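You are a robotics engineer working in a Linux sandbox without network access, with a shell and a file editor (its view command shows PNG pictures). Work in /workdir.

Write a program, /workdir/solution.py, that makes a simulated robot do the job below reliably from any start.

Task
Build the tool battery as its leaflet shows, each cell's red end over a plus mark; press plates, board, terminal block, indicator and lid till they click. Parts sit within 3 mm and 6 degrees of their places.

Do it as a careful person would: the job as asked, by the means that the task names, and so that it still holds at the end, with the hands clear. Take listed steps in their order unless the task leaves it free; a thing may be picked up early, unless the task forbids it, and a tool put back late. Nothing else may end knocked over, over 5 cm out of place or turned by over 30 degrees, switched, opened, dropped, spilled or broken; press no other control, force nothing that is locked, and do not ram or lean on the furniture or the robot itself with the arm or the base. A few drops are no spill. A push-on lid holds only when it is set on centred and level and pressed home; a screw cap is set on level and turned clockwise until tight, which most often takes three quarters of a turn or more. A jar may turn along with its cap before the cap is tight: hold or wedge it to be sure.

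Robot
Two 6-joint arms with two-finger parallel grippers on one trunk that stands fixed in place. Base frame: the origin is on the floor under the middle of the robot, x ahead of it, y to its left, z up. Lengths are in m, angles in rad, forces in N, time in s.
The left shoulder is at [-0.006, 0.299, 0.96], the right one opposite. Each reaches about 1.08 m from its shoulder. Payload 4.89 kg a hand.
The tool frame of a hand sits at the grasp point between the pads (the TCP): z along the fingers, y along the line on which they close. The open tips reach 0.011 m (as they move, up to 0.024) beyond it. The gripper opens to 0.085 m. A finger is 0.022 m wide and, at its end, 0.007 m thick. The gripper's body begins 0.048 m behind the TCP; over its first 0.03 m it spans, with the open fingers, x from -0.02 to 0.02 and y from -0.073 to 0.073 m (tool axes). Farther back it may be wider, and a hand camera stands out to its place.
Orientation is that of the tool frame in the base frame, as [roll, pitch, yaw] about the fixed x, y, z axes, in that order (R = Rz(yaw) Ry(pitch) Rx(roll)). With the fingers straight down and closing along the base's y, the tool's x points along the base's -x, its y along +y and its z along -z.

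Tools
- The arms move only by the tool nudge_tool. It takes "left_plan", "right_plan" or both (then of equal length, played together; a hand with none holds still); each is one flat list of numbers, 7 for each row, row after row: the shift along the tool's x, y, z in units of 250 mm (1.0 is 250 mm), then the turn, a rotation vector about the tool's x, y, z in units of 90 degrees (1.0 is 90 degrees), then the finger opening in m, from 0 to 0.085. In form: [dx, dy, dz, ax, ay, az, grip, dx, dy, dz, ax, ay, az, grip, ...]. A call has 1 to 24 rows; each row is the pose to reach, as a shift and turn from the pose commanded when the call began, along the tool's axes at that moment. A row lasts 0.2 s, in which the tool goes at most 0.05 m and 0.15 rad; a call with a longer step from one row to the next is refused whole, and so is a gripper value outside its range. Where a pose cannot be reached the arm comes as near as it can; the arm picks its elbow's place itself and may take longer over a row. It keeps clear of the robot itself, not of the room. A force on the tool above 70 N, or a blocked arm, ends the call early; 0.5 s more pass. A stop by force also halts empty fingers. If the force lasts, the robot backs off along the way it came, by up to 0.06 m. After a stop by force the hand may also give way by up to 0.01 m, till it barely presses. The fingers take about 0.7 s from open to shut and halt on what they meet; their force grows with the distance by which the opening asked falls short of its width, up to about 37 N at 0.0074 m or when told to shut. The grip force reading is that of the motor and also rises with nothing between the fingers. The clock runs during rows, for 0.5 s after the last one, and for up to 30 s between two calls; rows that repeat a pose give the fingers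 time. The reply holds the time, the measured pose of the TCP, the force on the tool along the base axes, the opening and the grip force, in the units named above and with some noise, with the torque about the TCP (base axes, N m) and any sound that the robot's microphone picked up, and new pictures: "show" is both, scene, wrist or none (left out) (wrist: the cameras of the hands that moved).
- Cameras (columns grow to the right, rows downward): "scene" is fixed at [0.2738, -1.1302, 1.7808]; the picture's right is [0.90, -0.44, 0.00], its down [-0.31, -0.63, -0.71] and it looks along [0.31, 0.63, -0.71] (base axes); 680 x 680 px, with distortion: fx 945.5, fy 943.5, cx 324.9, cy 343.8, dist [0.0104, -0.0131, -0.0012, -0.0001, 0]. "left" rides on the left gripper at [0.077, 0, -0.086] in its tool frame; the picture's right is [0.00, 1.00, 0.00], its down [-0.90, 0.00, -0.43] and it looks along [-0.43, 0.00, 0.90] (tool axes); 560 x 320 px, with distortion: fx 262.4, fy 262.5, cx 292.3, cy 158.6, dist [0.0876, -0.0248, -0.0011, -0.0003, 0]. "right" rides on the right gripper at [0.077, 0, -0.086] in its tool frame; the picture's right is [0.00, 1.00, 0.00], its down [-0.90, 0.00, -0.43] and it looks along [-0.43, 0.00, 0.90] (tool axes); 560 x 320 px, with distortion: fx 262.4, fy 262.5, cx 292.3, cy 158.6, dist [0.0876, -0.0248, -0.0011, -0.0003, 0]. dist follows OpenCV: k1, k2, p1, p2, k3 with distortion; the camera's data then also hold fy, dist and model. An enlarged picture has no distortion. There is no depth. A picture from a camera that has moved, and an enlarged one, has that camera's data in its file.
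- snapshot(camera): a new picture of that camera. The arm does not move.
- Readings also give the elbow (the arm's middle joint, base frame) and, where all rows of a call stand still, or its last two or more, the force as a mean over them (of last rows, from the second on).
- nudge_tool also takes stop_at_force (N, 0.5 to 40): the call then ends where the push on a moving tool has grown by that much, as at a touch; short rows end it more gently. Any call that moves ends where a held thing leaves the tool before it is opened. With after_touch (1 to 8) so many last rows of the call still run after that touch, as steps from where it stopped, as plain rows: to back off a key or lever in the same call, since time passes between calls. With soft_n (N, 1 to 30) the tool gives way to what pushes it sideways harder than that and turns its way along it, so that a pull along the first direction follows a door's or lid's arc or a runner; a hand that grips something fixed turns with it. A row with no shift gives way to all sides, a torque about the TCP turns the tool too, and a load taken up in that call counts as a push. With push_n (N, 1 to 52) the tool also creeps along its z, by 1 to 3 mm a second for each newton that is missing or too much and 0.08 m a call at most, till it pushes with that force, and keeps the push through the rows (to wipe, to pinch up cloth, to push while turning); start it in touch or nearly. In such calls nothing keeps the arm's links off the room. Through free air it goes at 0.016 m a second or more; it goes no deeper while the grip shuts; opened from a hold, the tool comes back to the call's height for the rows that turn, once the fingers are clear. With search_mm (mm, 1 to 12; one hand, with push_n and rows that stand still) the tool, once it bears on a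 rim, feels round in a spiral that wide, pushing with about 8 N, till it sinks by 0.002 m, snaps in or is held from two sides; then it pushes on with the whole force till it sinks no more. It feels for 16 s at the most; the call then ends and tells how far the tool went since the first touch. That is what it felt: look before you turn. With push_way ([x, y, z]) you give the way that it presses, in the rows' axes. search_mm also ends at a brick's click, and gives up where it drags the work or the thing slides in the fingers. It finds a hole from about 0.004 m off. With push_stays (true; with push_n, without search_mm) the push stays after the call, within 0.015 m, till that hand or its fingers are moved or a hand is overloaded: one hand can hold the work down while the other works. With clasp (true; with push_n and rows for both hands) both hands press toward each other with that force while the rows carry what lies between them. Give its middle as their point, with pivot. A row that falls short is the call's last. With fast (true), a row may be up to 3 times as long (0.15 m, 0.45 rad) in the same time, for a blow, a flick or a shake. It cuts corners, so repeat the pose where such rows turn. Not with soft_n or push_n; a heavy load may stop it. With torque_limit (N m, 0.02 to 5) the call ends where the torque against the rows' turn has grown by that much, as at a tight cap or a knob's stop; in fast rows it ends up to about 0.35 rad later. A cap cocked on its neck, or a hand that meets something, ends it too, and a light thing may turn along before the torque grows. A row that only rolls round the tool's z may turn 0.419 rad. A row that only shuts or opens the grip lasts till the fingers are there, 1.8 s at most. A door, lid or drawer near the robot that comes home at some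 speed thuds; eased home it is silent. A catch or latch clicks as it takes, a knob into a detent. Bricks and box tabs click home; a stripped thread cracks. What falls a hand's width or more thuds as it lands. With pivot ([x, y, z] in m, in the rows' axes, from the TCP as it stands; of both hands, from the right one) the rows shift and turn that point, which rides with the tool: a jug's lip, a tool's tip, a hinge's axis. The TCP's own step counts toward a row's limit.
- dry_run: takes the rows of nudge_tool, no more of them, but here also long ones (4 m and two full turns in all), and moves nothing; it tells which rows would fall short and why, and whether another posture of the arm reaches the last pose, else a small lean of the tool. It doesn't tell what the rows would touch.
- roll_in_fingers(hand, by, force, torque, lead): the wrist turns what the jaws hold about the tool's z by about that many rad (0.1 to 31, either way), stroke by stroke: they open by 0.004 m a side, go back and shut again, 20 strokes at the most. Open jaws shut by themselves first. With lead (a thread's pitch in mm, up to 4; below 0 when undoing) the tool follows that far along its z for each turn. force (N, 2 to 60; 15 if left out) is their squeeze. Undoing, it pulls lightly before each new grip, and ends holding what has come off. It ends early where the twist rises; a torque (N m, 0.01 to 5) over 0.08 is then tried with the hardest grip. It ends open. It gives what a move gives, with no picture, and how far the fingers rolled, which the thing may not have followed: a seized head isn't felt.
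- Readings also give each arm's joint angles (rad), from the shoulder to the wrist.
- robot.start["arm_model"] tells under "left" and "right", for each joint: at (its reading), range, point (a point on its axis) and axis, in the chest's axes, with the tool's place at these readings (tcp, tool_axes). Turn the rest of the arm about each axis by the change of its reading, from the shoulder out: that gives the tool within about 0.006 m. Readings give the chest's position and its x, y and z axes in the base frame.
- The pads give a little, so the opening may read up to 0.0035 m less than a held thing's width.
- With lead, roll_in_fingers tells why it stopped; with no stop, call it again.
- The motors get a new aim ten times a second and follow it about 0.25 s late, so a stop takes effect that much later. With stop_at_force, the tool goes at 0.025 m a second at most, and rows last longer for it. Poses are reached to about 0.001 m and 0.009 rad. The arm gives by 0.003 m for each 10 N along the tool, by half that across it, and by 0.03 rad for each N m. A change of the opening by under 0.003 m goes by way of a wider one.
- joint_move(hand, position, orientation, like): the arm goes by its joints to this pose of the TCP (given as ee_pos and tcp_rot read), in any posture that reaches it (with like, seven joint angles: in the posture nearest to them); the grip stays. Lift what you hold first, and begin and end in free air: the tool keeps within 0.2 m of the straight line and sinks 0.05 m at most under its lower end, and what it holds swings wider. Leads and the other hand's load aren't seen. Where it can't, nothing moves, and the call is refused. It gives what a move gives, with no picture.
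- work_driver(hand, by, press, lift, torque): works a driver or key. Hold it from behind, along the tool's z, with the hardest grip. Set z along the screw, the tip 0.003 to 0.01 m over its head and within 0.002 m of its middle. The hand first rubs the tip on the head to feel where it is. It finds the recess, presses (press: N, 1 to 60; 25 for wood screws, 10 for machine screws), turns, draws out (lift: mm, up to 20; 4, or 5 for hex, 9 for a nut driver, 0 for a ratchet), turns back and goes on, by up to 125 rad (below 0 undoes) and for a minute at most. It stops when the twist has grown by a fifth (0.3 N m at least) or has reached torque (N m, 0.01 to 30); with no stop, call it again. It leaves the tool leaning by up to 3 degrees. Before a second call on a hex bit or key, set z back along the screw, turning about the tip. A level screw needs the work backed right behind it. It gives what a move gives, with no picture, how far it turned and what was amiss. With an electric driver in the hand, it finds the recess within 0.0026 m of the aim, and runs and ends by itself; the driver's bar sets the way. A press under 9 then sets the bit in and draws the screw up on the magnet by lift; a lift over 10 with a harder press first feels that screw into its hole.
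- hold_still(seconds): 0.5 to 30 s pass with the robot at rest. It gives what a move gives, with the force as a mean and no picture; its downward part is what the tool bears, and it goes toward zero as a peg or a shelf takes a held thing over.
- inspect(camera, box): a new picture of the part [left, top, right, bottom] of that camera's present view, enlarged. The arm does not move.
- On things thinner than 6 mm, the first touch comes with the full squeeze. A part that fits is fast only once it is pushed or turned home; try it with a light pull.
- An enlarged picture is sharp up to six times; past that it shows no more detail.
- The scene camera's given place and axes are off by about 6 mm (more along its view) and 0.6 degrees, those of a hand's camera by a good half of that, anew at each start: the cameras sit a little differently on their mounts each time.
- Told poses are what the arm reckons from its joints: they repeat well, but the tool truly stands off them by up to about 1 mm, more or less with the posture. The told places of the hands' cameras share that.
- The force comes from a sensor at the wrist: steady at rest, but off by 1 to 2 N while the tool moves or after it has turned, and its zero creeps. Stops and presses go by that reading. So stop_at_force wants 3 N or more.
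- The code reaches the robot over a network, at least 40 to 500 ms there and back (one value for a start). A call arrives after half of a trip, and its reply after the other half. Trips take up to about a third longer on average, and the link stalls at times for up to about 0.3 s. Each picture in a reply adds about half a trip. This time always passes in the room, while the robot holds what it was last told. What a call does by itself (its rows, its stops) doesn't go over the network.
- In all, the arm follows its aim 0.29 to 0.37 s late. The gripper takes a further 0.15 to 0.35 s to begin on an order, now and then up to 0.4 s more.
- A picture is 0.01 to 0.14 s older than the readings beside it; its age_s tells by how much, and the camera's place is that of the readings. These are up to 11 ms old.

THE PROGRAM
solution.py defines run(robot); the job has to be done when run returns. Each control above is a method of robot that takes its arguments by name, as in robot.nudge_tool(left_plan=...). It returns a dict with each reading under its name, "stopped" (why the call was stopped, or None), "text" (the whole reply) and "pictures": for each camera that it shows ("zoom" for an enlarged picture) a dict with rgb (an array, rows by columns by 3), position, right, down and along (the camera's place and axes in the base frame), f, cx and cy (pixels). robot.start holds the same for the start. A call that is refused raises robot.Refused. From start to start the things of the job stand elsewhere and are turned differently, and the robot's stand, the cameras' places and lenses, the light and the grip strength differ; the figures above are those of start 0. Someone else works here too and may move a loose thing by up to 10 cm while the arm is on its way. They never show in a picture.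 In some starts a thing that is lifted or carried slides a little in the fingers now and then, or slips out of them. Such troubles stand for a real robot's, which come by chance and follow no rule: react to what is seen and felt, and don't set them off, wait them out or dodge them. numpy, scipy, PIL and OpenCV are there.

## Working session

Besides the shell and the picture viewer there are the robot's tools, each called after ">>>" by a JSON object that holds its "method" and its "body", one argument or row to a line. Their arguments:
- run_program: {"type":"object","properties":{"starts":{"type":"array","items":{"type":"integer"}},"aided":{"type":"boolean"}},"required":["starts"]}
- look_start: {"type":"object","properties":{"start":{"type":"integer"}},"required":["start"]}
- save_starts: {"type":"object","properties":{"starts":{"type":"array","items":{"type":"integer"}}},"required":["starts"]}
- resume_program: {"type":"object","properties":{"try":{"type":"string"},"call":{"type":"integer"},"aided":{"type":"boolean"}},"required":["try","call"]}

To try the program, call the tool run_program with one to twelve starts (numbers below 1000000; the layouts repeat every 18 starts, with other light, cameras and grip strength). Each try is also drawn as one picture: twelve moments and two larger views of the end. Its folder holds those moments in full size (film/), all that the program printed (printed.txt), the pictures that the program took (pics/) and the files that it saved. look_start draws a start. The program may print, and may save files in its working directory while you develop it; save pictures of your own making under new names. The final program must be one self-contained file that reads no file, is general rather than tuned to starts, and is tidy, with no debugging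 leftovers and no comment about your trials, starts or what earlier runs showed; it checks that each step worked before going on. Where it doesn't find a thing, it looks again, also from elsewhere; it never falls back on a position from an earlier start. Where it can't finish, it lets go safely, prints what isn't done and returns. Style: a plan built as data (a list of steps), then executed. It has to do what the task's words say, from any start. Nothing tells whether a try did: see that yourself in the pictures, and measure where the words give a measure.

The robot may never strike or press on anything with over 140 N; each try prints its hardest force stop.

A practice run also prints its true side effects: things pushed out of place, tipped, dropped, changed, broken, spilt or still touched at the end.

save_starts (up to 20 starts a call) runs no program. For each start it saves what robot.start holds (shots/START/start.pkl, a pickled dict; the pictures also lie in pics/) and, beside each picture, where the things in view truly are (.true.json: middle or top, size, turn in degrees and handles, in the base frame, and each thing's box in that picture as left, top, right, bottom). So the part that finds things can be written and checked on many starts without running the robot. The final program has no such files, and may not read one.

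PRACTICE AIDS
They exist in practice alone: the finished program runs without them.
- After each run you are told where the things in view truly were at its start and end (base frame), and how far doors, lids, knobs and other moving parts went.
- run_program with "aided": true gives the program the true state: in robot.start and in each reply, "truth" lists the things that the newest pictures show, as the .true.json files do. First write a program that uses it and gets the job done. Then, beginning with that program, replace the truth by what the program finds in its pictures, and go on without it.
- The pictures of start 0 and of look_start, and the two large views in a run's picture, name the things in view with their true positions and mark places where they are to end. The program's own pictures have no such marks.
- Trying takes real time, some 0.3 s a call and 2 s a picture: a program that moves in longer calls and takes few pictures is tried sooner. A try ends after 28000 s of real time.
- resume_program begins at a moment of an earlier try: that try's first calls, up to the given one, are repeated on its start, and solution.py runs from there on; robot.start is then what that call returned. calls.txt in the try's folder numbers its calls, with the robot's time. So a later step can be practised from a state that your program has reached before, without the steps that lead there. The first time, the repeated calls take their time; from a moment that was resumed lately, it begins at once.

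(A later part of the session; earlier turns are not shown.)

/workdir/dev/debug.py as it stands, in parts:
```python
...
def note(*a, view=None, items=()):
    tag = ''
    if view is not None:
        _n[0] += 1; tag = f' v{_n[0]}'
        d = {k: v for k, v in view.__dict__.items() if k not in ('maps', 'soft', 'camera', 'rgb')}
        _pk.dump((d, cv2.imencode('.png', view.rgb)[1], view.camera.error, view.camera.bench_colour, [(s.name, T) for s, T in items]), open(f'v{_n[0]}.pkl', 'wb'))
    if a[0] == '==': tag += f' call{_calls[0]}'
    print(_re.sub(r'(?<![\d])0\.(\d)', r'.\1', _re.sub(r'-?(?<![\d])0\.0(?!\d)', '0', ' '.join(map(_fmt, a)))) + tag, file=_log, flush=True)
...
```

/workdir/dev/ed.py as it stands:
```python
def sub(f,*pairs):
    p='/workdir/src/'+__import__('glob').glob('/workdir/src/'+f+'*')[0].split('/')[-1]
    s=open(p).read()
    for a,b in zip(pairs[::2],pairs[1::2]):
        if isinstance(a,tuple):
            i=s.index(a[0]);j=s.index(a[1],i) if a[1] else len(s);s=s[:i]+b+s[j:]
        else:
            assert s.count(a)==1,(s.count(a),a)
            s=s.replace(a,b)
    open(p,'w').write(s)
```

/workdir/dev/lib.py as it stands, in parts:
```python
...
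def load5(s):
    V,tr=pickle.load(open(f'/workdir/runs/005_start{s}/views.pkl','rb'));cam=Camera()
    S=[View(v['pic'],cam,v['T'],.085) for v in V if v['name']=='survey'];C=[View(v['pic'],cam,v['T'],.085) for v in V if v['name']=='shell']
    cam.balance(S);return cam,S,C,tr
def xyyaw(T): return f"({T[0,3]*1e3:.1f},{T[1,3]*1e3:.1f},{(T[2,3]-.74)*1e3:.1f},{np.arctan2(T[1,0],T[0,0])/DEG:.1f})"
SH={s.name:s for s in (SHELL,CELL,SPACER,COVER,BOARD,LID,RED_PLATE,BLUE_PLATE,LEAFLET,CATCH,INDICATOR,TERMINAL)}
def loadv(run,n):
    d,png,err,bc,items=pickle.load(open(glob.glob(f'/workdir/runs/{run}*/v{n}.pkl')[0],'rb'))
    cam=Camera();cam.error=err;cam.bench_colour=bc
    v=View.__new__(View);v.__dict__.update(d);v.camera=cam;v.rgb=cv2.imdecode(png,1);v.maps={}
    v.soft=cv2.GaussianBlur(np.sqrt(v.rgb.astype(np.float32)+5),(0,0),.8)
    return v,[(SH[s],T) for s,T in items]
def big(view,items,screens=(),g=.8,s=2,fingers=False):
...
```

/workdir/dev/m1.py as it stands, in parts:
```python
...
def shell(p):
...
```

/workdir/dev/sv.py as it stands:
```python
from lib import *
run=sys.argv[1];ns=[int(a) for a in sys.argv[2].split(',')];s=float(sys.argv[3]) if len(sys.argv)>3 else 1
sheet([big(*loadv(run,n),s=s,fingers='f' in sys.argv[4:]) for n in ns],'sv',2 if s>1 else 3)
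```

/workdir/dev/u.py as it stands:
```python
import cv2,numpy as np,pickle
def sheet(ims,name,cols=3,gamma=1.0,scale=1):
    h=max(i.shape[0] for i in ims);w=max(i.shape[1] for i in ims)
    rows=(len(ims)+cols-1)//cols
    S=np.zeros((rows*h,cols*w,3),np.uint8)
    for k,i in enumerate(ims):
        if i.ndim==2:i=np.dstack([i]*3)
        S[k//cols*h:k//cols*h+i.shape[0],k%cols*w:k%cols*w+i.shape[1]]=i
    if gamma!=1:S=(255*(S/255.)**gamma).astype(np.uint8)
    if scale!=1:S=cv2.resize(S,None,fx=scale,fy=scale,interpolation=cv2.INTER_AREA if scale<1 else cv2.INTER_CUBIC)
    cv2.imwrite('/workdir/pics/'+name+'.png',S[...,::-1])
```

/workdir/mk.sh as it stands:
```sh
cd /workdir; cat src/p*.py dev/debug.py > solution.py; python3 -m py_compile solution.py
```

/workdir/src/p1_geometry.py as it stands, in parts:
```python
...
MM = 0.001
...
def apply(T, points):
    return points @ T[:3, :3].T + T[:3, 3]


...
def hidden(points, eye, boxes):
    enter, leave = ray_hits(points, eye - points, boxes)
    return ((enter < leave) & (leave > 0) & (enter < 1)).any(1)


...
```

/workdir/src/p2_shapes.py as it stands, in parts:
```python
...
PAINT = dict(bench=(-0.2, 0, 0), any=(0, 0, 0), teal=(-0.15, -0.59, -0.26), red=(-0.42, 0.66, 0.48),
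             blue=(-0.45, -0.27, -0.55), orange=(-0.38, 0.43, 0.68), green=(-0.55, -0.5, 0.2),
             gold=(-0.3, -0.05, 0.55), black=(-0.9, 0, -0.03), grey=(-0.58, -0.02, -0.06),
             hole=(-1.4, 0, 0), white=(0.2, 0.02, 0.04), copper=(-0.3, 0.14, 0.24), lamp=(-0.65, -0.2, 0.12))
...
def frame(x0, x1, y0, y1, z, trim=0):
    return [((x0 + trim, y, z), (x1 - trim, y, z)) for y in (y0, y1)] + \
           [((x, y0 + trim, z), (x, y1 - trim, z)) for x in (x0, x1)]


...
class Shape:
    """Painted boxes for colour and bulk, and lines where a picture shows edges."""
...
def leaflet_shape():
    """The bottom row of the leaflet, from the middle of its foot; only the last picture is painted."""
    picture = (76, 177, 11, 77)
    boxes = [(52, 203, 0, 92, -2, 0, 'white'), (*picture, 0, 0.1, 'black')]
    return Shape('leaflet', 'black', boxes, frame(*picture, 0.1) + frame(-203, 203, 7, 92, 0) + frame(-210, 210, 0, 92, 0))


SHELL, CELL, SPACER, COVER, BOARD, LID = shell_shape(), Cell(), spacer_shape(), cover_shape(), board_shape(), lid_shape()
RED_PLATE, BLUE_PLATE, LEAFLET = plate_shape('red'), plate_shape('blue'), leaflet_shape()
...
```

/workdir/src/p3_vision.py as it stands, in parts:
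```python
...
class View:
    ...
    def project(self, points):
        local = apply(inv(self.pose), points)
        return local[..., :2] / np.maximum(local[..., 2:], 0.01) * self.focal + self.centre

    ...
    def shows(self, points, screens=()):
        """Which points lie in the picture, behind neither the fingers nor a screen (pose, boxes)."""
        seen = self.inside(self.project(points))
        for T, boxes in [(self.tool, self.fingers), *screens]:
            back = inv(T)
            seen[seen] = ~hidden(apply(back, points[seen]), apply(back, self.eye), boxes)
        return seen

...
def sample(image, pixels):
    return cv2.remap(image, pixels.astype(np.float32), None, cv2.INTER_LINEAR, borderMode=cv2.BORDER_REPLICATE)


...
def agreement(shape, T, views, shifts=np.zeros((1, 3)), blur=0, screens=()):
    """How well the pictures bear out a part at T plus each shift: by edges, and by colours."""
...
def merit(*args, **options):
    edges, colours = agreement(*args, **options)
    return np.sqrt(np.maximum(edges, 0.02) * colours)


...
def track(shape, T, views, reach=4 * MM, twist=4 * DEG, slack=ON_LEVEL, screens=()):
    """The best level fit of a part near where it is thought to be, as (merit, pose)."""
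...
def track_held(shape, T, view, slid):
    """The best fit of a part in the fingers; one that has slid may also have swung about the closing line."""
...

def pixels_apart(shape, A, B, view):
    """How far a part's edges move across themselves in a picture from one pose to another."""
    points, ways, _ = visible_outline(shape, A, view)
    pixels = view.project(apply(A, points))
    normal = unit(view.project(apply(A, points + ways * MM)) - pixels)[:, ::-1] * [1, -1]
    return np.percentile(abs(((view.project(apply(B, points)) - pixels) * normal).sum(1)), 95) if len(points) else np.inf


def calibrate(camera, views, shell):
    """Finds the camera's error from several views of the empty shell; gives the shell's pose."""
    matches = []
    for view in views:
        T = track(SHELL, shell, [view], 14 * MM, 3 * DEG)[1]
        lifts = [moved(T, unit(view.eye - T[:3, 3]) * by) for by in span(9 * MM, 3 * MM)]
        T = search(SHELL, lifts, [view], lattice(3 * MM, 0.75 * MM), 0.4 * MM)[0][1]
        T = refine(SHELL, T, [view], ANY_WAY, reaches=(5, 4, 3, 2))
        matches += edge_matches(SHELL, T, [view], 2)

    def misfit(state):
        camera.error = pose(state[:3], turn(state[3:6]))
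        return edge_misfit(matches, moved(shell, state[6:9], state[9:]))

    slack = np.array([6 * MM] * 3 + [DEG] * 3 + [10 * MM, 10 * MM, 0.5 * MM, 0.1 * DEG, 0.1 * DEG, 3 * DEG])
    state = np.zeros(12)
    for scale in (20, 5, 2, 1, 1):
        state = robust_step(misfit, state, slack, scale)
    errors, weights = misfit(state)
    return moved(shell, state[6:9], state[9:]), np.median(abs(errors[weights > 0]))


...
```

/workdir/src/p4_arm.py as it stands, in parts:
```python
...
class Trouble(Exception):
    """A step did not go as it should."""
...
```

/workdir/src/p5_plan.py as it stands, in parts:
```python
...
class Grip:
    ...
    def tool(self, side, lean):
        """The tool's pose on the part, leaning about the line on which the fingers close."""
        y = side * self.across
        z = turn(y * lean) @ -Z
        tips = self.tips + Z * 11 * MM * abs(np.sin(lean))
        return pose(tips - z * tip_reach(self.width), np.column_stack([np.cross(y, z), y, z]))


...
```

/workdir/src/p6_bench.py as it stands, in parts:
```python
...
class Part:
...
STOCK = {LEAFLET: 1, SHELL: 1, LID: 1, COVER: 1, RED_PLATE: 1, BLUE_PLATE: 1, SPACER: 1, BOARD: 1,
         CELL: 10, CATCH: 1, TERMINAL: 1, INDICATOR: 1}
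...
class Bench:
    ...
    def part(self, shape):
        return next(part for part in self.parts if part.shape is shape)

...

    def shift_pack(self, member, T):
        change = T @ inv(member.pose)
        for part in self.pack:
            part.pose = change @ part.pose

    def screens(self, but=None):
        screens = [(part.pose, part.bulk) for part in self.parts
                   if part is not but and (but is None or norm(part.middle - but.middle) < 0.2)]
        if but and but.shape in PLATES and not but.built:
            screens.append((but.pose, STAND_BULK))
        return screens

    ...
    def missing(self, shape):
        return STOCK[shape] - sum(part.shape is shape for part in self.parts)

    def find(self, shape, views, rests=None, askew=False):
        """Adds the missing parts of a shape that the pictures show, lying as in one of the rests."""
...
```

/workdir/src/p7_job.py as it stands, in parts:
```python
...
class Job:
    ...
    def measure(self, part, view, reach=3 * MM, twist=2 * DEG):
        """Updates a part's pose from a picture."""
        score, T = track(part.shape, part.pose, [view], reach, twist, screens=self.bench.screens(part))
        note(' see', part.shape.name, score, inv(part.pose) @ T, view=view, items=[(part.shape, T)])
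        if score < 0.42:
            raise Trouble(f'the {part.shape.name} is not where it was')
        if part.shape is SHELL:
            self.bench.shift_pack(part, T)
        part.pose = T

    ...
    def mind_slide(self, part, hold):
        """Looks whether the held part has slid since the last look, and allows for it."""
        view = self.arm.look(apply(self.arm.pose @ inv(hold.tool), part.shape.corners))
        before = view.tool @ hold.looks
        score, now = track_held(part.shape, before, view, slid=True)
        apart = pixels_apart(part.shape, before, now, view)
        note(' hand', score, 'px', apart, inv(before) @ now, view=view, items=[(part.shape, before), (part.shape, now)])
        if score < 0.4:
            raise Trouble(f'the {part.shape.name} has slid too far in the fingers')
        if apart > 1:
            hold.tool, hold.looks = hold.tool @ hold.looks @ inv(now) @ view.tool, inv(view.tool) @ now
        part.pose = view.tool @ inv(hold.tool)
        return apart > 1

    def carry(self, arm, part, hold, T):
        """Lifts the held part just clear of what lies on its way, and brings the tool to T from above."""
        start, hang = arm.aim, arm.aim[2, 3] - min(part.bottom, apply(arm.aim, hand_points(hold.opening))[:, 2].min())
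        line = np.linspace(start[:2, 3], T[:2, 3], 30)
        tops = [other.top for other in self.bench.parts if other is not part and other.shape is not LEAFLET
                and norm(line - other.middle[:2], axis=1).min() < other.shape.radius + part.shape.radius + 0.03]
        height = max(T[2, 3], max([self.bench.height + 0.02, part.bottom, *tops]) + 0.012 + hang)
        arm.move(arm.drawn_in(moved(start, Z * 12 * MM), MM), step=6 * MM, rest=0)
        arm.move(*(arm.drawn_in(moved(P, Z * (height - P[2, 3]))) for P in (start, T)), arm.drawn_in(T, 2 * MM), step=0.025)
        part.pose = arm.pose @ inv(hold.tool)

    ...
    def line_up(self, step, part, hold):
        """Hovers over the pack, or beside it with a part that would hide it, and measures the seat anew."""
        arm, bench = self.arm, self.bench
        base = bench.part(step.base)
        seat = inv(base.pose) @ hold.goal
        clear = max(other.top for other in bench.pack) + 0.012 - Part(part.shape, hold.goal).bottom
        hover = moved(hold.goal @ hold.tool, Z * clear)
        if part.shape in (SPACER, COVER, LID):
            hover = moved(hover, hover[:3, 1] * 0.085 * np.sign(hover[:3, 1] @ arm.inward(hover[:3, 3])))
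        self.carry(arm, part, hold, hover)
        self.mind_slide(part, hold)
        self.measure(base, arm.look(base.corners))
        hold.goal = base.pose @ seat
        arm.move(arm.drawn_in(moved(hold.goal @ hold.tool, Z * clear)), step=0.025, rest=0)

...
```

```bash
cd /workdir; grep -n -A14 '== spacer' runs/013_start40/log.txt | cut -c1-200; grep -n -A22 '== cover' runs/013_start40/log.txt | cut -c1-200; echo; head -c 2500 runs/013_start43/log.txt; tail -20 runs/013_start43/printed.txt | cut -c1-200
```

```text
97:== spacer 295.60 call170
98- hold <0 5.0 34.5|121.0 121.0 -12.7>
99- see spacer .75 <-3.1 -.3 0|0 0 0> v57
100- gap 24.80 [-.4 .9 1.3] <-.7 0 -.6|.1 -.1 -.1>
101- got .66 <-.2 -.2 0|0 0 .1> <0 .6 .9|.1 -.2 0> v58
102- hand .63 px 5.92 <0 .6 -2.4|2.8 0 0> v59
103- see shell .61 <0 .4 0|0 0 0> v60
104- hand .62 px 2.39 <0 .4 -.7|1.9 0 0> v61
105- hand .59 px .12 <0 0 0|0 0 0> v62
106- in True .00 <-.4 -.1 0|.1 0 -.2> [-.6 -.5 1.6] 0
107- see shell .53 <.9 -.5 0|0 0 0> v63
108- see spacer .69 <-.1 0 0|0 0 -.2> v64
109- off .95 .00 .16
110-== upper cell 1 326.80 call190
111- hold <0 0 17.7|180.0 0 0>
191:== cover 538.70 call315
192- hold <0 0 30.2|0 180.0 0>
193- see cover .76 <-.2 -.4 0|0 0 .1> v114
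194- gap 52.00 [-.2 -.1 .2] <.1 -.3 0|.1 -.1 .2>
195- got .70 <-.3 -.2 0|0 0 -.1> <0 0 .2|.2 -.4 0> v115
196- hand .66 px 2.47 <.2 .1 -.6|-.1 -1.5 .6> v116
197- see shell .18 <-2.6 -3.2 0|0 0 -1.8> v117
198-TROUBLE cover the shell is not where it was call326
199- recover <889.1 -368.8 824.3|-3.2 -179.8 .3> 52.00 1.53 times; it has an f, cx and cy of its own
200- down <.5 -.2 -2.7|.1 -.2 -.1> [.4 .5 .4]
201-gone terminal block .44
202-gone indicator .17
203-find cover .79 <854.1 -419.1 739.6|0 0 -79.0> .79 <854.2 -419.2 739.5|.3 -.8 -79.0> .79 <854.2 -419.2 739.5|.3 -.8 -79.0>
204-find terminal block .51 <697.6 -340.5 740.5|-.2 .1 12.3> .51 <697.7 -340.5 740.5|-.2 .1 12.3> .51 <697.5 -340.5 739.6|0 0 12.2>
205-find indicator .57 <985.6 -560.4 762.6|-48.0 -95.2 95.2> .51 <656.2 -260.5 739.6|0 0 74.8> .56 <1061.8 -293.2 776.6|48.4 94.7 94.7>
206-hunt v118
207-hunt v119
208-hunt v120
209- hold <0 0 30.2|0 180.0 0>
210- see cover .76 <0 0 0|0 0 0> v121
211- gap 52.00 [-.3 -.3 -.5] <.2 -.5 -.1|-.3 .1 .3>
212- got .70 <-.3 -.2 0|0 0 .2> <.1 0 .1|.1 -.5 0> v122
213- hand .68 px .45 <0 .1 .1|0 .2 .1> v123

calib .21 <-.4 2.0 -1.5|0 -.2 -.3> <767.8 -198.1 739.7|0 0 -92.6>
found 21 shell <767.8 -198.1 739.7|0 0 -92.6> leaflet <995.2 -190.3 744.7|46.7 -46.8 -81.1> lid <1004.9 -524.8 739.7|0 0 -90.5> cover <844.8 -490.2 739.7|0 0 -59.9> red plate <757.2 -24.8 744.7|0 0 -90.6> blue plate <795.8 -24.2 744.7|0 0 91.0> spacer <911.8 -74.7 739.7|0 0 76.2> board <889.4 -331.0 739.7|0 0 59.8> catch <613.8 -131.6 739.7|0 0 142.4> terminal block <597.0 -2.1 739.7|0 0 11.6> indicator <704.0 -360.5 739.7|0 0 108.3>
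== red plate 48.70 call23
 hold <0 0 48.2|180.0 0 0>
 see red plate .71 <-1.1 -.7 0|0 0 1.6> v1
 gap 4.00 [.6 -.3 -.8] <-.1 -.3 -.2|0 0 0>
 got .62 <.9 -.3 0|0 0 0> <.3 .1 .9|0 -.1 0> v2
 hand .62 px .31 <.1 -.2 .1|0 -.1 .2> v3
 see shell .69 <-.1 -.1 0|0 0 .1> v4
 hand .63 px 2.94 <.2 -.7 1.5|0 .1 .8> v5
 hand .66 px .34 <.1 -.1 1.6|0 .1 .1> v6
 in True .00 <0 -.3 1.6|.2 -.1 -.1> [1 .3 .2] 1
 see shell .66 <.1 .5 0|0 0 -.2> v7
 see red plate .61 <-.1 -.7 0|0 0 -.8> v8
 off 1.22 .00 .61
== blue plate 104.30 call43
 hold <0 0 48.2|0 180.0 0>
 see blue plate .83 <0 -.8 0|0 0 0> v9
 gap 4.00 [0 .1 -.6] <-.2 -.3 .2|.2 0 0>
 got .75 <.4 .3 0|0 0 0> <-.1 0 .6|0 0 0> v10
 hand .70 px .24 <-.1 .1 .1|0 .2 .1> v11
 see shell .58 <.3 -.2 0|0 0 0> v12
 hand .74 px 2.32 <-1.2 .1 1.5|0 1.1 .2> v13
 hand .76 px 4.00 <-1.4 -.5 3.2|-.6 .8 0> v14
 hand .77 px 2.88 <-1.5 -.3 1.8|-.2 1.2 -.1> v15
 in True 1.50 <-1.3 -.3 21.8|-.2 1.1 .1> [-.6 -.2 -.8] 0
 hand .73 px 4.33 <-.9 -.2 -.7|-.4 1.1 .3> v16
 hand .71 px 4.27 <-1.9 -.2 1.9|-.1 .7 -.1> v17
 hand .68 px 4.58 <-2.2 -.2 1.9|-.2 1.7 .2> v18
 in True 4.50 <-.9 -.4 26.4|-.5 1.6 .2> [-.4 -.3 -1.2] 0
 hand .69 px 6.04 <.3 -.1 -2.6|-.2 .4 .2> v19
 hand .65 px 1.91 <-1.0 -.3 1.0|-.3 .7 .3> v20
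 hand .63 px 1.64 <-.2 -.4 .2|-.3 .2 .2> v21
 in True 4.50 <-1.4 -.5 25.0|-.1 0 .3> [-.1 .8 -.3] 0
 hand .57 px 5.27 <-2.7 -.9 2.1|-.6 2.2 .3> v22
 hand .50 px 76.86 <3.3 -.9 17.0|-.6 5.0 .2> v23
TROUBLE blue plate the right arm fell short call83
 recover <802.7 -199.1 805.5|-115.3 124.2 19.5> 4.50 
    _run(_Counted(robot))
    ~~~~^^^^^^^^^^^^^^^^^
  File "solution.py", line 1477, in run
    job.do(step)
    ~~~~~~^^^^^^
  File "solution.py", line 1468, in do
    self.recover(step)
    ~~~~~~~~~~~~^^^^^^
  File "solution.py", line 1448, in recover
    self.set_down(arm, part, hold)
    ~~~~~~~~~~~~~^^^^^^^^^^^^^^^^^
  File "solution.py", line 1317, in set_down
    self.carry(arm, part, hold, moved(tool, Z * 0.028))
    ~~~~~~~~~~^^^^^^^^^^^^^^^^^^^^^^^^^^^^^^^^^^^^^^^^^
  File "solution.py", line 1306, in carry
    arm.move(arm.drawn_in(moved(start, Z * 12 * MM), MM), step=6 * MM, rest=0)
    ~~~~~~~~^^^^^^^^^^^^^^^^^^^^^^^^^^^^^^^^^^^^^^^^^^^^^^^^^^^^^^^^^^^^^^^^^^
  File "solution.py", line 751, in move
    raise Trouble(stopped.split(': ')[-1].split(';')[0] if stopped else f'the {self.side} arm fell short')
<run_path>.Trouble: the right arm fell short
```

```bash
cd /workdir/dev; python3 sv.py 013_start43 10,11,13,14,15,16,18,22,23 1; cp ../pics/sv.png ../pics/sv1.png; python3 sv.py 013_start40 58,59,61,115,116,117 1; sed -n 60,85p ../runs/013_start43/calls.txt | cut -c1-220
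```

```text
60 127.8 s inspect
61 129.5 s nudge_tool
62 130.8 s nudge_tool
63 132.4 s nudge_tool
64 132.7 s inspect
65 134.5 s nudge_tool
66 134.7 s inspect
67 136.5 s nudge_tool
68 136.7 s inspect
69 138.3 s nudge_tool
70 139.6 s nudge_tool
71 141.2 s nudge_tool
72 141.4 s inspect
73 143.3 s nudge_tool
74 143.5 s inspect
75 145.4 s nudge_tool
76 145.6 s inspect
77 147.4 s nudge_tool
78 148.7 s nudge_tool
79 150.4 s nudge_tool
80 150.6 s inspect
81 152.4 s nudge_tool
82 152.6 s inspect
83 154.5 s nudge_tool
84 156.0 s nudge_tool
```

View /workdir/pics/sv1.png

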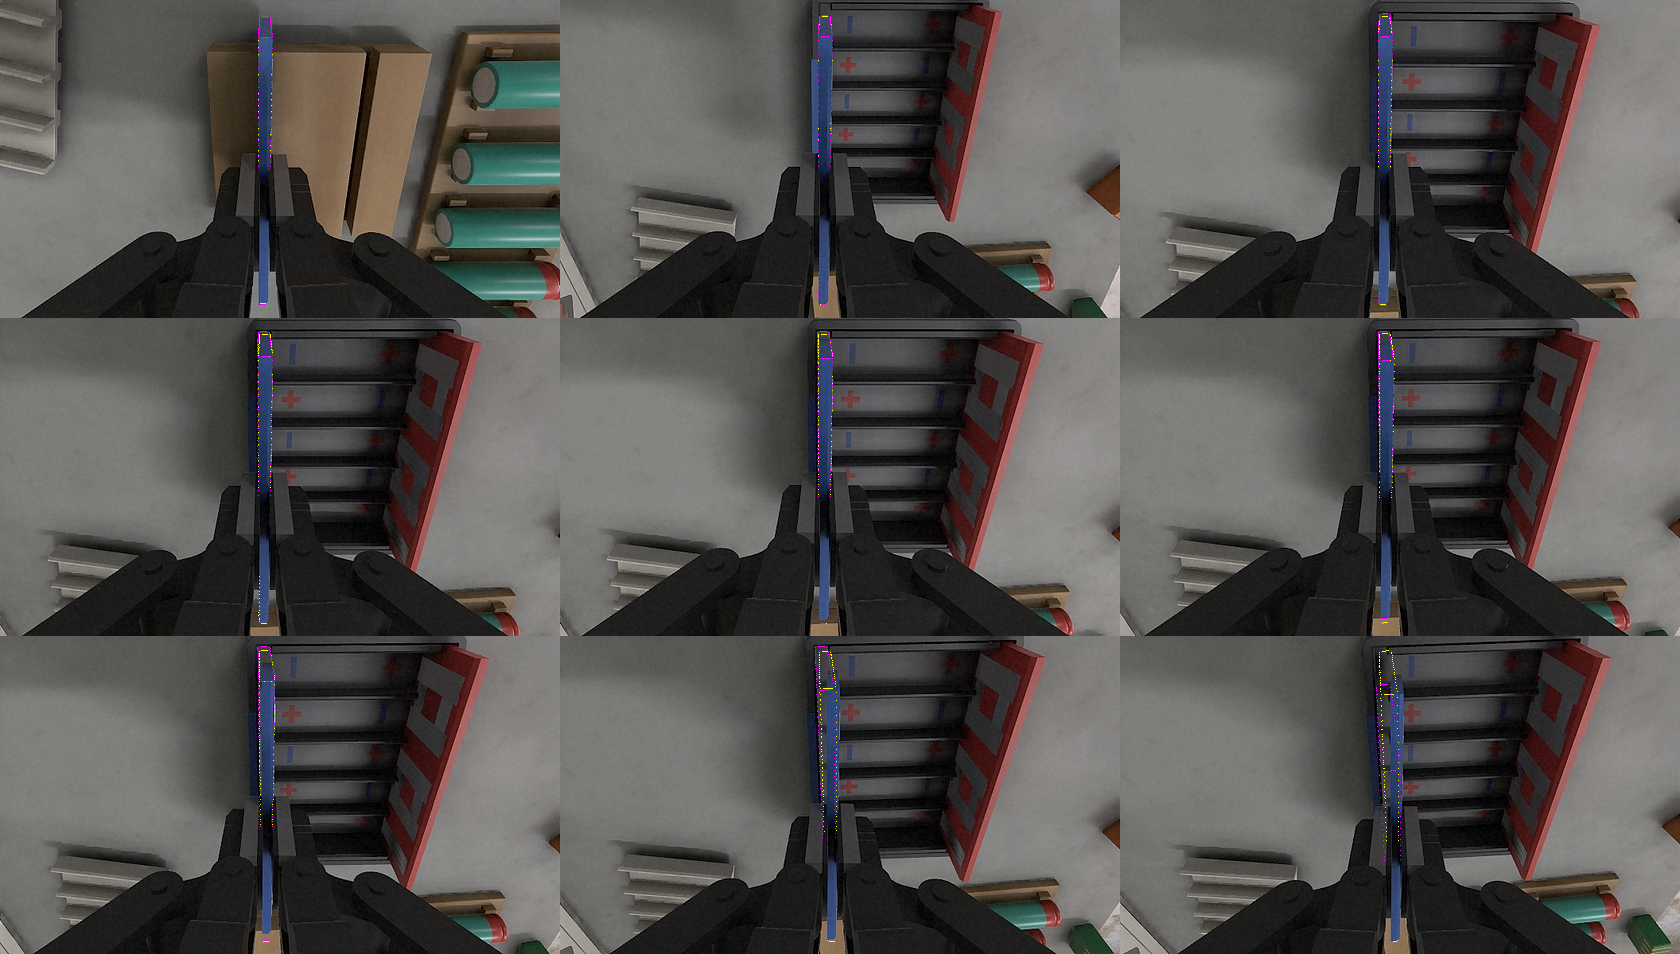

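View /workdir/pics/sv.png

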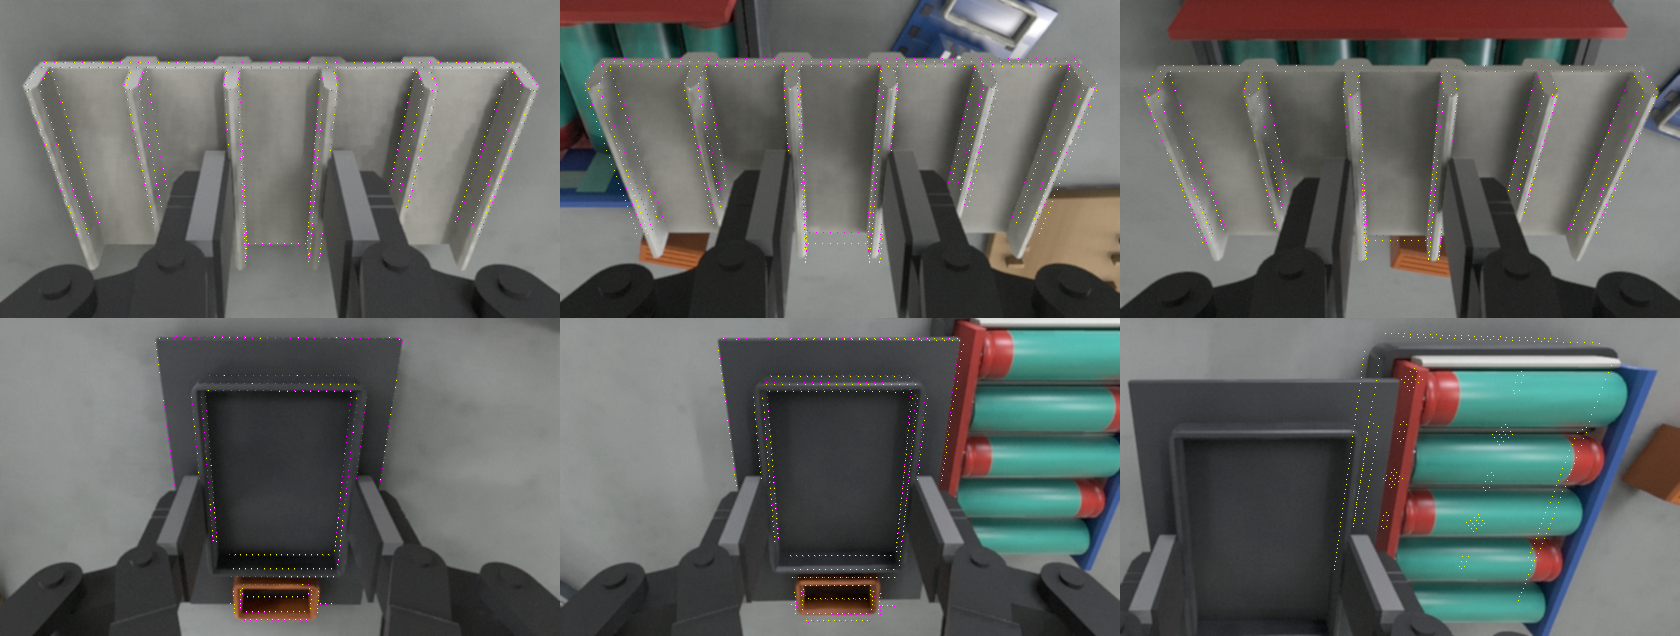

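```bash
cd /workdir/dev; cat > t10.py <<'E'
from lib import *
import re
for run in sys.argv[1:]:
    ref=None
    for l in open(glob.glob(f'/workdir/runs/{run}/log.txt')[0]):
        if l.startswith(' got'):
            v,it=loadv(run,int(l.split('v')[-1])); ref=inv(v.tool)@it[1][1]; sh=it[0][0]
            print(); print(run[-2:],sh.name[:6],'%.2f'%agreement(sh,it[1][1],[v])[0][0],end=': ')
        if l.startswith(' hand'):
            v,it=loadv(run,int(l.split('v')[-1])); b=v.tool@ref
            s,now=track_held(sh,b,v,True)
            print('%+.0f/%.1f'%(100*(agreement(sh,now,[v])[0][0]-agreement(sh,b,[v])[0][0]),pixels_apart(sh,b,now,v)),end=' ')
E
python3 t10.py 013_start40 013_start43 013_start45 013_start49 | awk '{printf "%s | ", $0} NR%3==0{print ""}'; grep -h found ../runs/013_start40/log.txt | sed 's/.*catch/catch/'
```

```text
 | 40 red pl 0.81: -3/1.2 -1/1.0 -2/1.0 -2/1.1 -1/0.6 -0/0.9 +0/0.6  | 40 blue p 0.82: -2/1.1 -1/0.9 -1/0.9  | 
40 cell 0.93: +0/0.5 +0/0.5  | 40 cell 0.91: +1/0.9 +1/1.1 +1/1.0  | 40 cell 0.93: -0/0.4 +0/0.5  | 
40 cell 0.90: +0/0.4 -0/0.6  | 40 cell 0.93: +0/0.4 +0/0.4  | 40 spacer 0.69: +29/5.9 +29/8.0 +28/8.0  | 
40 cell 0.90: +1/0.9 -0/0.4  | 40 cell 0.72: +24/3.7 +26/4.1 +20/3.3 +17/5.6  | 40 cell 0.92: -0/0.8 +0/1.0 +0/1.0  | 
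40 cell 0.91: +1/0.9 +0/0.7  | 40 cell 0.91: +0/1.0 -0/0.3 -0/0.2  | 40 cell 0.92: +1/0.8 +0/0.7  | 
40 cover 0.77: +7/2.5  | 40 cover 0.78: +1/0.4  | 40 cover 0.78: -0/0.4  | 
40 cover 0.79: -0/0.4  | 40 cover 0.78: +1/0.5  | 43 red pl 0.82: -1/0.3 +3/2.9 +4/1.5  | 
43 blue p 0.88: +0/0.2 -4/2.3 +6/4.5 -1/4.3 -6/1.8 +7/6.5 +6/3.0 +5/4.6 +7/3.6 +10/3.7 +7/2.6 +11/2.7  | 45 red pl 0.87: +1/0.5 +0/0.4  | 45 blue p 0.89: +1/0.3 -1/0.3  | 
45 cell 0.91: +1/2.1 +0/0.1 +0/0.1  | 45 cell 0.93: +0/0.3 +0/0.4  | 45 cell 0.92: -0/0.1 -0/0.1  | 
45 cell 0.93: -0/0.2 -0/0.2  | 45 cell 0.93: -0/0.2 -0/0.2  | 49 red pl 0.83: +0/3.5 +2/3.6  | 
49 blue p 0.89: -8/0.8 -7/0.5  | 49 cell 0.92: +0/0.4 +0/0.4  | 49 cell 0.91: +0/0.2 +0/0.3  | 
49 cell 0.90: -0/0.5 +0/0.1  | 49 cell 0.92: +0/0.5 +1/0.6  | 49 cell 0.89: -0/0.4 -0/0.3  | 
49 spacer 0.63: +0/0.4 +0/0.4  | 49 cell 0.90: +1/0.7 +0/0.3  | 49 cell 0.91: +0/0.4 -0/0.3  | 
49 cell 0.91: +1/0.8 +0/0.3  | 49 cell 0.91: +2/1.3 +2/1.3  | 49 cell 0.90: +0/2.0 +1/0.8 +1/0.9  | 
49 cover 0.72: +0/0.2  | 49 cover 0.71: +0/0.4  | 49 cover 0.71: +0/0.3  | 
49 cover 0.70: -0/0.2  | catch <882.4 -191.1 739.6|0 0 70.5> terminal block <697.3 -339.2 739.6|0 0 12.1>
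```

```bash
cd /workdir/dev; ls ../runs | tr '\n' ' '; cat t4.py; grep -E 'find|gone|TROUBLE|found' ../runs/013_start45/log.txt | cut -c1-260 | head -8; nproc
```

```text
002_start0 003_start0 004_start10 004_start3 005_start18 005_start20 005_start23 005_start25 005_start27 005_start30 005_start31 005_start33 005_start34 006_start3 007_start3 008_start3 009_start3 010_start3 011_start21 012_start21 013_start40 013_start43 013_start45 013_start49 from lib import *
ims=[]
for s in map(int,sys.argv[1:]):
    cam,S,C,tr=load5(s);cam.error=pickle.load(open(f'err{s}.pkl','rb'));t=time.time()
    screens=[];items=[];line=f'{s} '
    for sh,z in [(LEAFLET,0),(SHELL,0),(LID,0),(COVER,0),(RED_PLATE,5),(BLUE_PLATE,5),(SPACER,0),(BOARD,0),(CELL,15),(CATCH,0),(TERMINAL,0),(INDICATOR,0)]:
        rest=at(0,0,740+z)@(LEAFLET_REST if sh is LEAFLET else np.eye(4))
        sp=likely_spots(sh.key,min(np.sort(sh.size)[1]/2.2,sh.radius/3),apply(rest,sh.middle)[2],S,screens)
        n=10 if sh is CELL else 1
        F=sorted([(*find_at(sh,rest,p,S,screens),i) for i,p in enumerate(sp[:n+5])],key=lambda i:-i[0])
        K=[]
        for f in F:
            if all(norm(f[1][:3,3]-k[1][:3,3])>.012 for k in K):K.append(f)
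        line+=f"{sh.name[:5]} {K[n-1][0]:.2f}/{K[n][0] if len(K)>n else 0:.2f}#{max(k[2] for k in K[:n])} "
        line+=f"[{np.ravel(agreement(sh,K[0][1],S,screens=screens)).round(2)}] " if sh in(TERMINAL,INDICATOR) else ""
        for k in K[:n]: items.append((sh,k[1]));screens.append((k[1],LEAFLET_BULK if sh is LEAFLET else sh.solids))
    print(line,round(time.time()-t),xyyaw(items[4][1]),xyyaw(items[5][1]),flush=True)
    pickle.dump([(a.name,b) for a,b in items],open(f'items{s}.pkl','wb'))
found 20 shell <809.3 -319.9 740.0|0 0 -27.9> leaflet <964.1 -178.7 745.0|46.2 -47.7 -82.6> lid <894.8 -529.3 740.0|0 0 -90.0> cover <770.8 -467.2 740.0|0 0 -84.2> red plate <730.1 -35.3 745.0|0 0 -93.8> blue plate <770.2 -38.0 745.0|0 0 86.2> board <749.4 -20
TROUBLE spacer no spacer is in sight call151
find spacer .40 <992.6 -171.7 750.0|0 0 177.3> .38 <1000.8 -517.7 764.0|0 0 .5> .41 <992.2 -165.9 740.2|.2 6.4 179.1>
TROUBLE spacer no spacer is in sight call164
find spacer .38 <1001.3 -517.9 764.0|0 0 .6> .36 <960.6 -177.5 764.0|0 0 177.1> .35 <994.2 -517.5 740.0|0 0 .6>
TROUBLE spacer no spacer is in sight call177
find spacer .44 <994.7 -169.7 750.6|2.6 -13.3 4.5> .40 <989.4 -174.7 750.0|0 0 .4> .43 <995.4 -165.4 735.5|1.5 1.3 -.8>
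TROUBLE spacer no spacer is in sight call190
2
```

```bash
cd /workdir; ls runs/013_start45 runs/013_start45/film | head -30 | tr '\n' ' '; python3 - <<'E'
import json,glob
for s in range(18):
    t=json.load(open(glob.glob(f'shots/{s}/**/*scene*.true.json',recursive=True)[0]))
    L=t if isinstance(t,list) else t.get('things',t)
    if s==0: print(str(t)[:500])
E
cd dev; python3 - <<'E'
from lib import *
a=cv2.imread(glob.glob('/workdir/shots/9/pics/*scene*.png')[0])[...,::-1]
cam,S,C,tr=load5(27)
sheet([cv2.resize(a[60:378,120:680],(560,318))]+[cv2.resize(v.rgb,(560,318)) for v in S[2:5]],'sv',2)
E
```

```text
runs/013_start45: calls.txt film film.png log.txt pics printed.txt solution.py v1.pkl v10.pkl v11.pkl v12.pkl v13.pkl v14.pkl v15.pkl v16.pkl v17.pkl v18.pkl v19.pkl v2.pkl v20.pkl v21.pkl v22.pkl v23.pkl v24.pkl v25.pkl v26.pkl v27.pkl v28.pkl v29.pkl {'time_s': 0.0, 'things': [{'name': 'black pack shell', 'centre': [0.785, -0.179, 0.751], 'size': [0.122, 0.084, 0.022], 'yaw': -92.0, 'tilt': 0, 'foot_top_z': [0.74, 0.762], 'box': [315, 278, 395, 351]}, {'name': 'teal cell', 'centre': [0.669, 0.066, 0.755], 'size': [0.018, 0.018, 0.065], 'yaw': -97.0, 'tilt': 90, 'foot_top_z': [0.746, 0.764], 'box': [207, 234, 247, 253]}, {'name': 'teal cell', 'centre': [0.664, 0.03, 0.755], 'size': [0.018, 0.018, 0.065], 'yaw': -97.0, 'tilt': 90, 'foot_top_z'
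```

View /workdir/pics/sv.png

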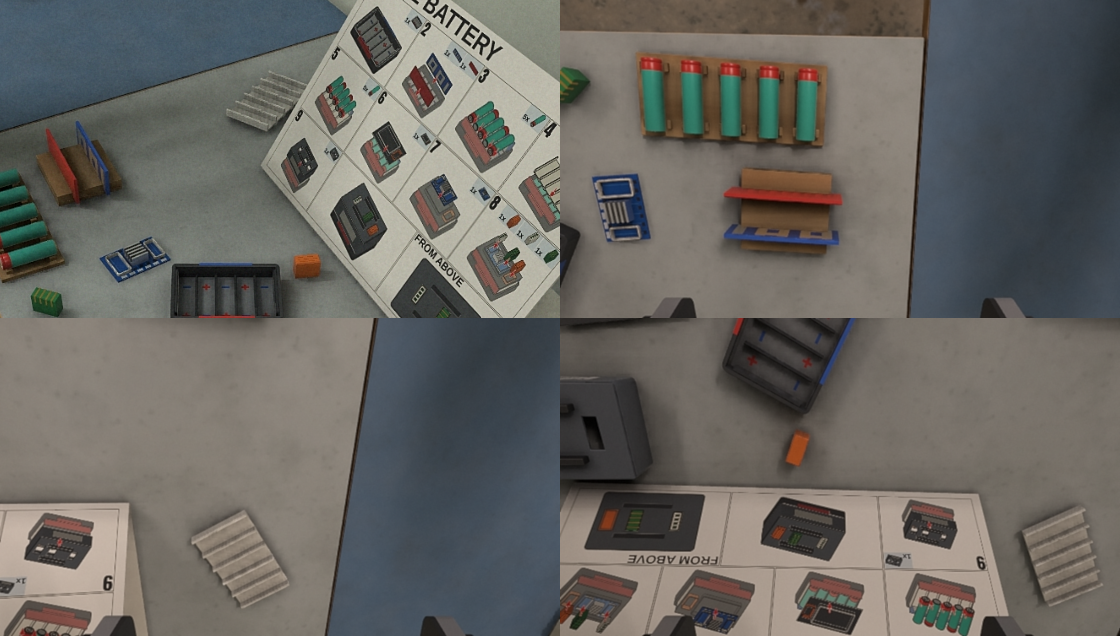

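```bash
cd /workdir/dev; cat > t11.py <<'E'
from lib import *
ims=[]
for s in (27,18,20,31):
    cam,S,C,tr=load5(s);cam.error=pickle.load(open(f'err{s}.pkl','rb'))
    T=dict(pickle.load(open(f'items{s}.pkl','rb')))['leaflet'];print(s,xyyaw(T))
    xs,ys=np.meshgrid(np.arange(-280,280,.7),np.arange(190,-20,-.7))
    P=apply(T,np.stack([xs,ys,0*xs],-1)*MM)
    out=np.zeros((*xs.shape,3),np.uint8)
    for v in (S[3],S[5],S[4]):
        m=v.shows(P.reshape(-1,3)).reshape(xs.shape)
        out[m]=sample(v.rgb,v.project(P))[m]
    for x in range(-250,251,50): out[-12:,int((x+280)/.7)]=(255,255,0)
    for y in range(0,151,50): out[int((190-y)/.7),:12]=(255,255,0)
    ims.append(out)
sheet(ims,'sv',2)
E
python3 t11.py
```

```text
27 (964.1,-179.5,5.0,-91.1)
18 (982.9,-254.2,5.0,-91.1)
20 (1026.7,-262.2,5.0,-90.1)
31 (1082.8,-304.2,5.0,-87.6)
```

View /workdir/pics/sv.png

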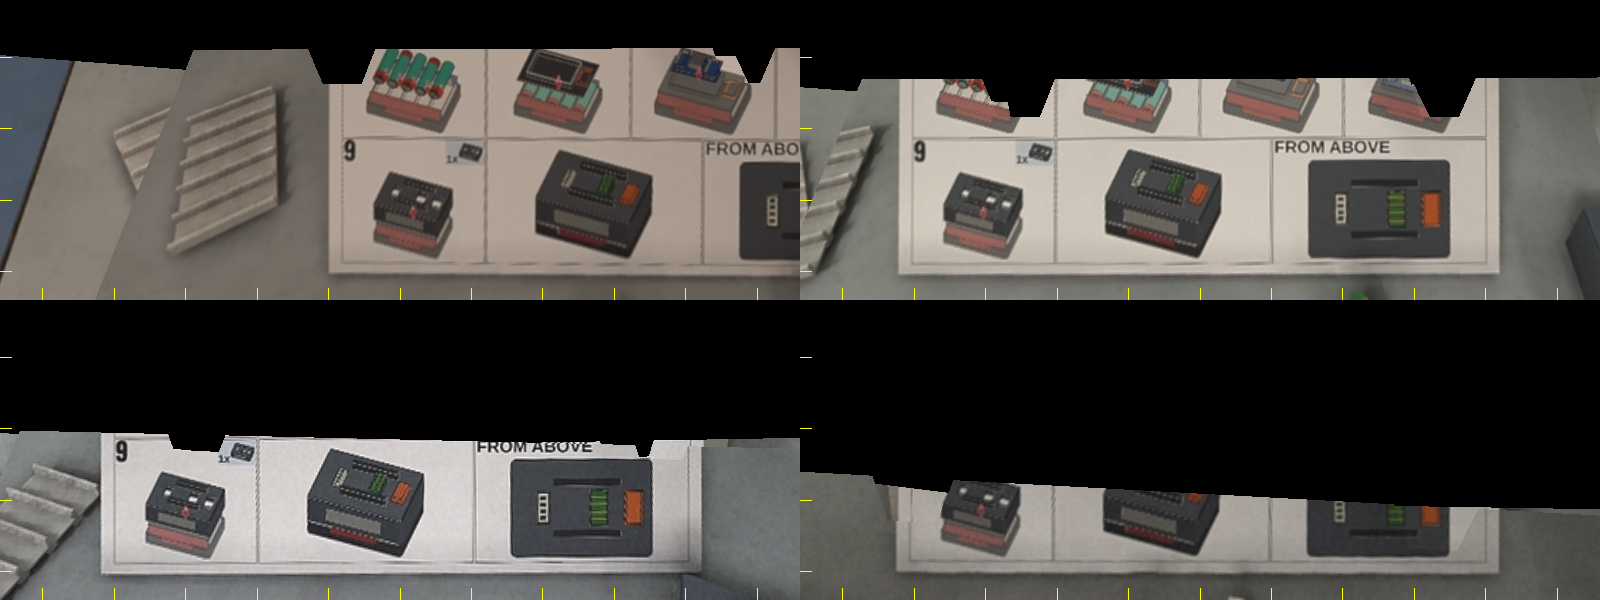

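```bash
cd /workdir/dev; python3 - <<'E'
from ed import sub
sub('p2',('def leaflet_shape','\n\nSHELL, CELL'),'''def leaflet_shape():
    """The bottom row of the leaflet, from the middle of its foot; it is sought by its second picture."""
    last = (76, 177, 11, 77)
    pictures = ((-178, -124, 30, 66), (-62, 10, 22, 74), last)
    boxes = [(-210, 210, 0, 92, -2, 0, 'white')] + [(*picture, 0, 0.1, 'black') for picture in pictures]
    lines = frame(*last, 0.1) + frame(-201, 201, 7, 92, 0) + frame(-210, 210, 0, 92, 0) + frame(-101, 50, 7, 92, 0)[2:]
    shape = Shape('leaflet', 'black', boxes, lines)
    shape.middle = np.array([-26, 48, 0]) * MM
    return shape
''',
'''def shell_shape():''','''class Pack(Shape):
    """The parts that are built in so far, each with its pose on the shell."""

    def __init__(self, members):
        self.members = members
        boxes = [(*np.sort(np.round(T[:3, :3]) @ box + T[:3, 3:]).ravel() / MM, list(PAINT)[paint])
                 for shape, T in members for box, paint in zip(shape.boxes, shape.paints)]
        super().__init__('pack', 'black', boxes, frame(-61, 61, -42, 42, 0))

    def outline(self, eye):
        outlines = [shape.outline(apply(inv(T), eye)) for shape, T in self.members]
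        points = np.vstack([apply(T, own) for (_, T), (own, _) in zip(self.members, outlines)])
        ways = np.vstack([own @ T[:3, :3].T for (_, T), (_, own) in zip(self.members, outlines)])
        owner = np.repeat(range(len(outlines)), [len(own) for own, _ in outlines])
        seen = np.ones(len(points), bool)
        for k, (shape, T) in reversed(list(enumerate(self.members))):
            others, back = seen & (owner != k), inv(T)
            seen[others] = ~hidden(apply(back, points[others]), apply(back, eye), shape.solids)
        return points[seen], ways[seen]


def shell_shape():''')
E
cat > t4.py <<'E'
from lib import *
def note(*a,**k):pass
import lib; lib.note=note
for s in map(int,sys.argv[1:]):
    cam,S,C,tr=load5(s);cam.error=pickle.load(open(f'err{s}.pkl','rb'));t=time.time()
    b=Bench();line=f'{s} '
    for sh in STOCK:
        sc=b.screens();b.find(sh,S)
        ps=[p for p in b.parts if p.shape is sh]
        line+=f"{sh.name[:5]} "+('%.2f'%min(merit(sh,p.pose,S,screens=sc)[0] for p in ps) if ps else '')+('! ' if b.missing(sh) else ' ')
    print(line,xyyaw(b.part(LEAFLET).pose),round(time.time()-t),flush=True)
    pickle.dump([(p.shape.name,p.pose) for p in b.parts],open(f'items{s}.pkl','wb'))
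E
export OMP_NUM_THREADS=1; python3 t4.py 27 18 20 31 34 & python3 t4.py 23 25 30 33; wait
```

```text
23 leafl 0.68 shell 0.66 lid 0.67 cover 0.74 red p 0.72 blue  0.64 space 0.81 board 0.65 cell 0.75 catch 0.74 termi 0.60 indic 0.66  (1040.2,-282.1,5.0,-82.7) 16
27 leafl 0.71 shell 0.67 lid 0.61 cover 0.78 red p 0.72 blue  0.66 space 0.82 board 0.64 cell 0.73 catch 0.73 termi 0.53 indic 0.56  (959.7,-338.8,5.0,-91.5) 19
18 leafl 0.71 shell 0.66 lid 0.61 cover 0.76 red p 0.69 blue  0.67 space 0.82 board 0.65 cell 0.74 catch 0.74 termi 0.62 indic 0.64  (982.7,-252.7,5.0,-91.1) 18
25 leafl 0.71 shell 0.65 lid 0.72 cover 0.75 red p 0.72 blue  0.67 space 0.78 board 0.57 cell 0.76 catch 0.69 termi 0.55 indic 0.63  (996.4,-191.1,5.0,-90.3) 22
30 leafl 0.69 shell 0.66 lid 0.72 cover 0.82 red p 0.72 blue  0.71 space 0.82 board 0.65 cell 0.76 catch 0.77 termi 0.65 indic 0.68  (999.8,-244.5,5.0,-98.4) 13
20 leafl 0.69 shell 0.70 lid 0.56 cover 0.79 red p 0.67 blue  0.67 space 0.77 board 0.68 cell 0.78 catch 0.72 termi 0.60 indic 0.67  (1026.3,-262.4,5.0,-90.1) 16
33 leafl 0.66 shell 0.66 lid 0.70 cover 0.76 red p 0.73 blue  0.67 space 0.80 board 0.62 cell 0.74 catch 0.69 termi 0.54 indic 0.65  (1019.3,-221.1,5.0,-94.7) 18
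31 leafl 0.69 shell 0.67 lid 0.71 cover 0.77 red p 0.74 blue  0.64 space 0.76 board 0.61 cell 0.72 catch 0.67 termi 0.60 indic 0.60  (1081.5,-301.9,5.0,-87.6) 26
34 leafl 0.69 shell 0.58 lid 0.53 cover 0.72 red p 0.60 blue  0.60 space 0.75 board 0.64 cell 0.65 catch 0.64 termi 0.54 indic 0.64  (993.9,-297.9,5.0,-88.1) 29
```

```bash
cd /workdir/dev; python3 - <<'E'
from ed import sub
sub('p6','''    def shift_pack(self, member, T):
        change = T @ inv(member.pose)
''','''    def whole_pack(self):
        shell = self.part(SHELL).pose
        return Part(Pack([(part.shape, inv(shell) @ part.pose) for part in self.pack]), shell, built=True)

    def shift_pack(self, T):
        change = T @ inv(self.part(SHELL).pose)
''',
'''        screens = [(part.pose, part.bulk) for part in self.parts
                   if part is not but and (but is None or norm(part.middle - but.middle) < 0.2)]
''','''        own = self.pack if but and isinstance(but.shape, Pack) else [but]
        screens = [(part.pose, part.bulk) for part in self.parts
                   if part not in own and (but is None or norm(part.middle - but.middle) < 0.2)]
''')
sub('p7','''        score, T = track(part.shape, part.pose, [view], reach, twist, screens=self.bench.screens(part))
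''','''        part = self.bench.whole_pack() if part.shape is SHELL else part
        score, T = track(part.shape, part.pose, [view], reach, twist, screens=self.bench.screens(part))
''','''        if part.shape is SHELL:
            self.bench.shift_pack(part, T)
''','''        if isinstance(part.shape, Pack):
            self.bench.shift_pack(T)
''',
('''        apart = pixels_apart''','''    def carry'''),'''        gain = (agreement(part.shape, now, [view])[0] - agreement(part.shape, before, [view])[0])[0]
        note(' hand', score, 'gain', gain, inv(before) @ now, view=view, items=[(part.shape, before), (part.shape, now)])
        if score < 0.4:
            raise Trouble(f'the {part.shape.name} has slid too far in the fingers')
        slid = gain > 0.12
        if slid:
            hold.tool, hold.looks = hold.tool @ hold.looks @ inv(now) @ view.tool, inv(view.tool) @ now
        part.pose = view.tool @ inv(hold.tool)
        return slid

''',
'''hover[:3, 1] * 0.085 * np.sign''','''hover[:3, 1] * 0.1 * np.sign''')
sub('p3',('def pixels_apart','def calibrate'),'')
s=open('debug.py').read()
s=s.replace("[(s.name, T) for s, T in items]","[(s.name if s.name != 'pack' else [(m.name, P) for m, P in s.members], T) for s, T in items]")
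open('debug.py','w').write(s)
s=open('lib.py').read()
s=s.replace("[(SH[s],T) for s,T in items]","[(SH[s] if isinstance(s,str) else Pack([(SH[m],P) for m,P in s]),T) for s,T in items]")
open('lib.py','w').write(s)
E
cd ..; sh mk.sh
```

```text
(no output)
```

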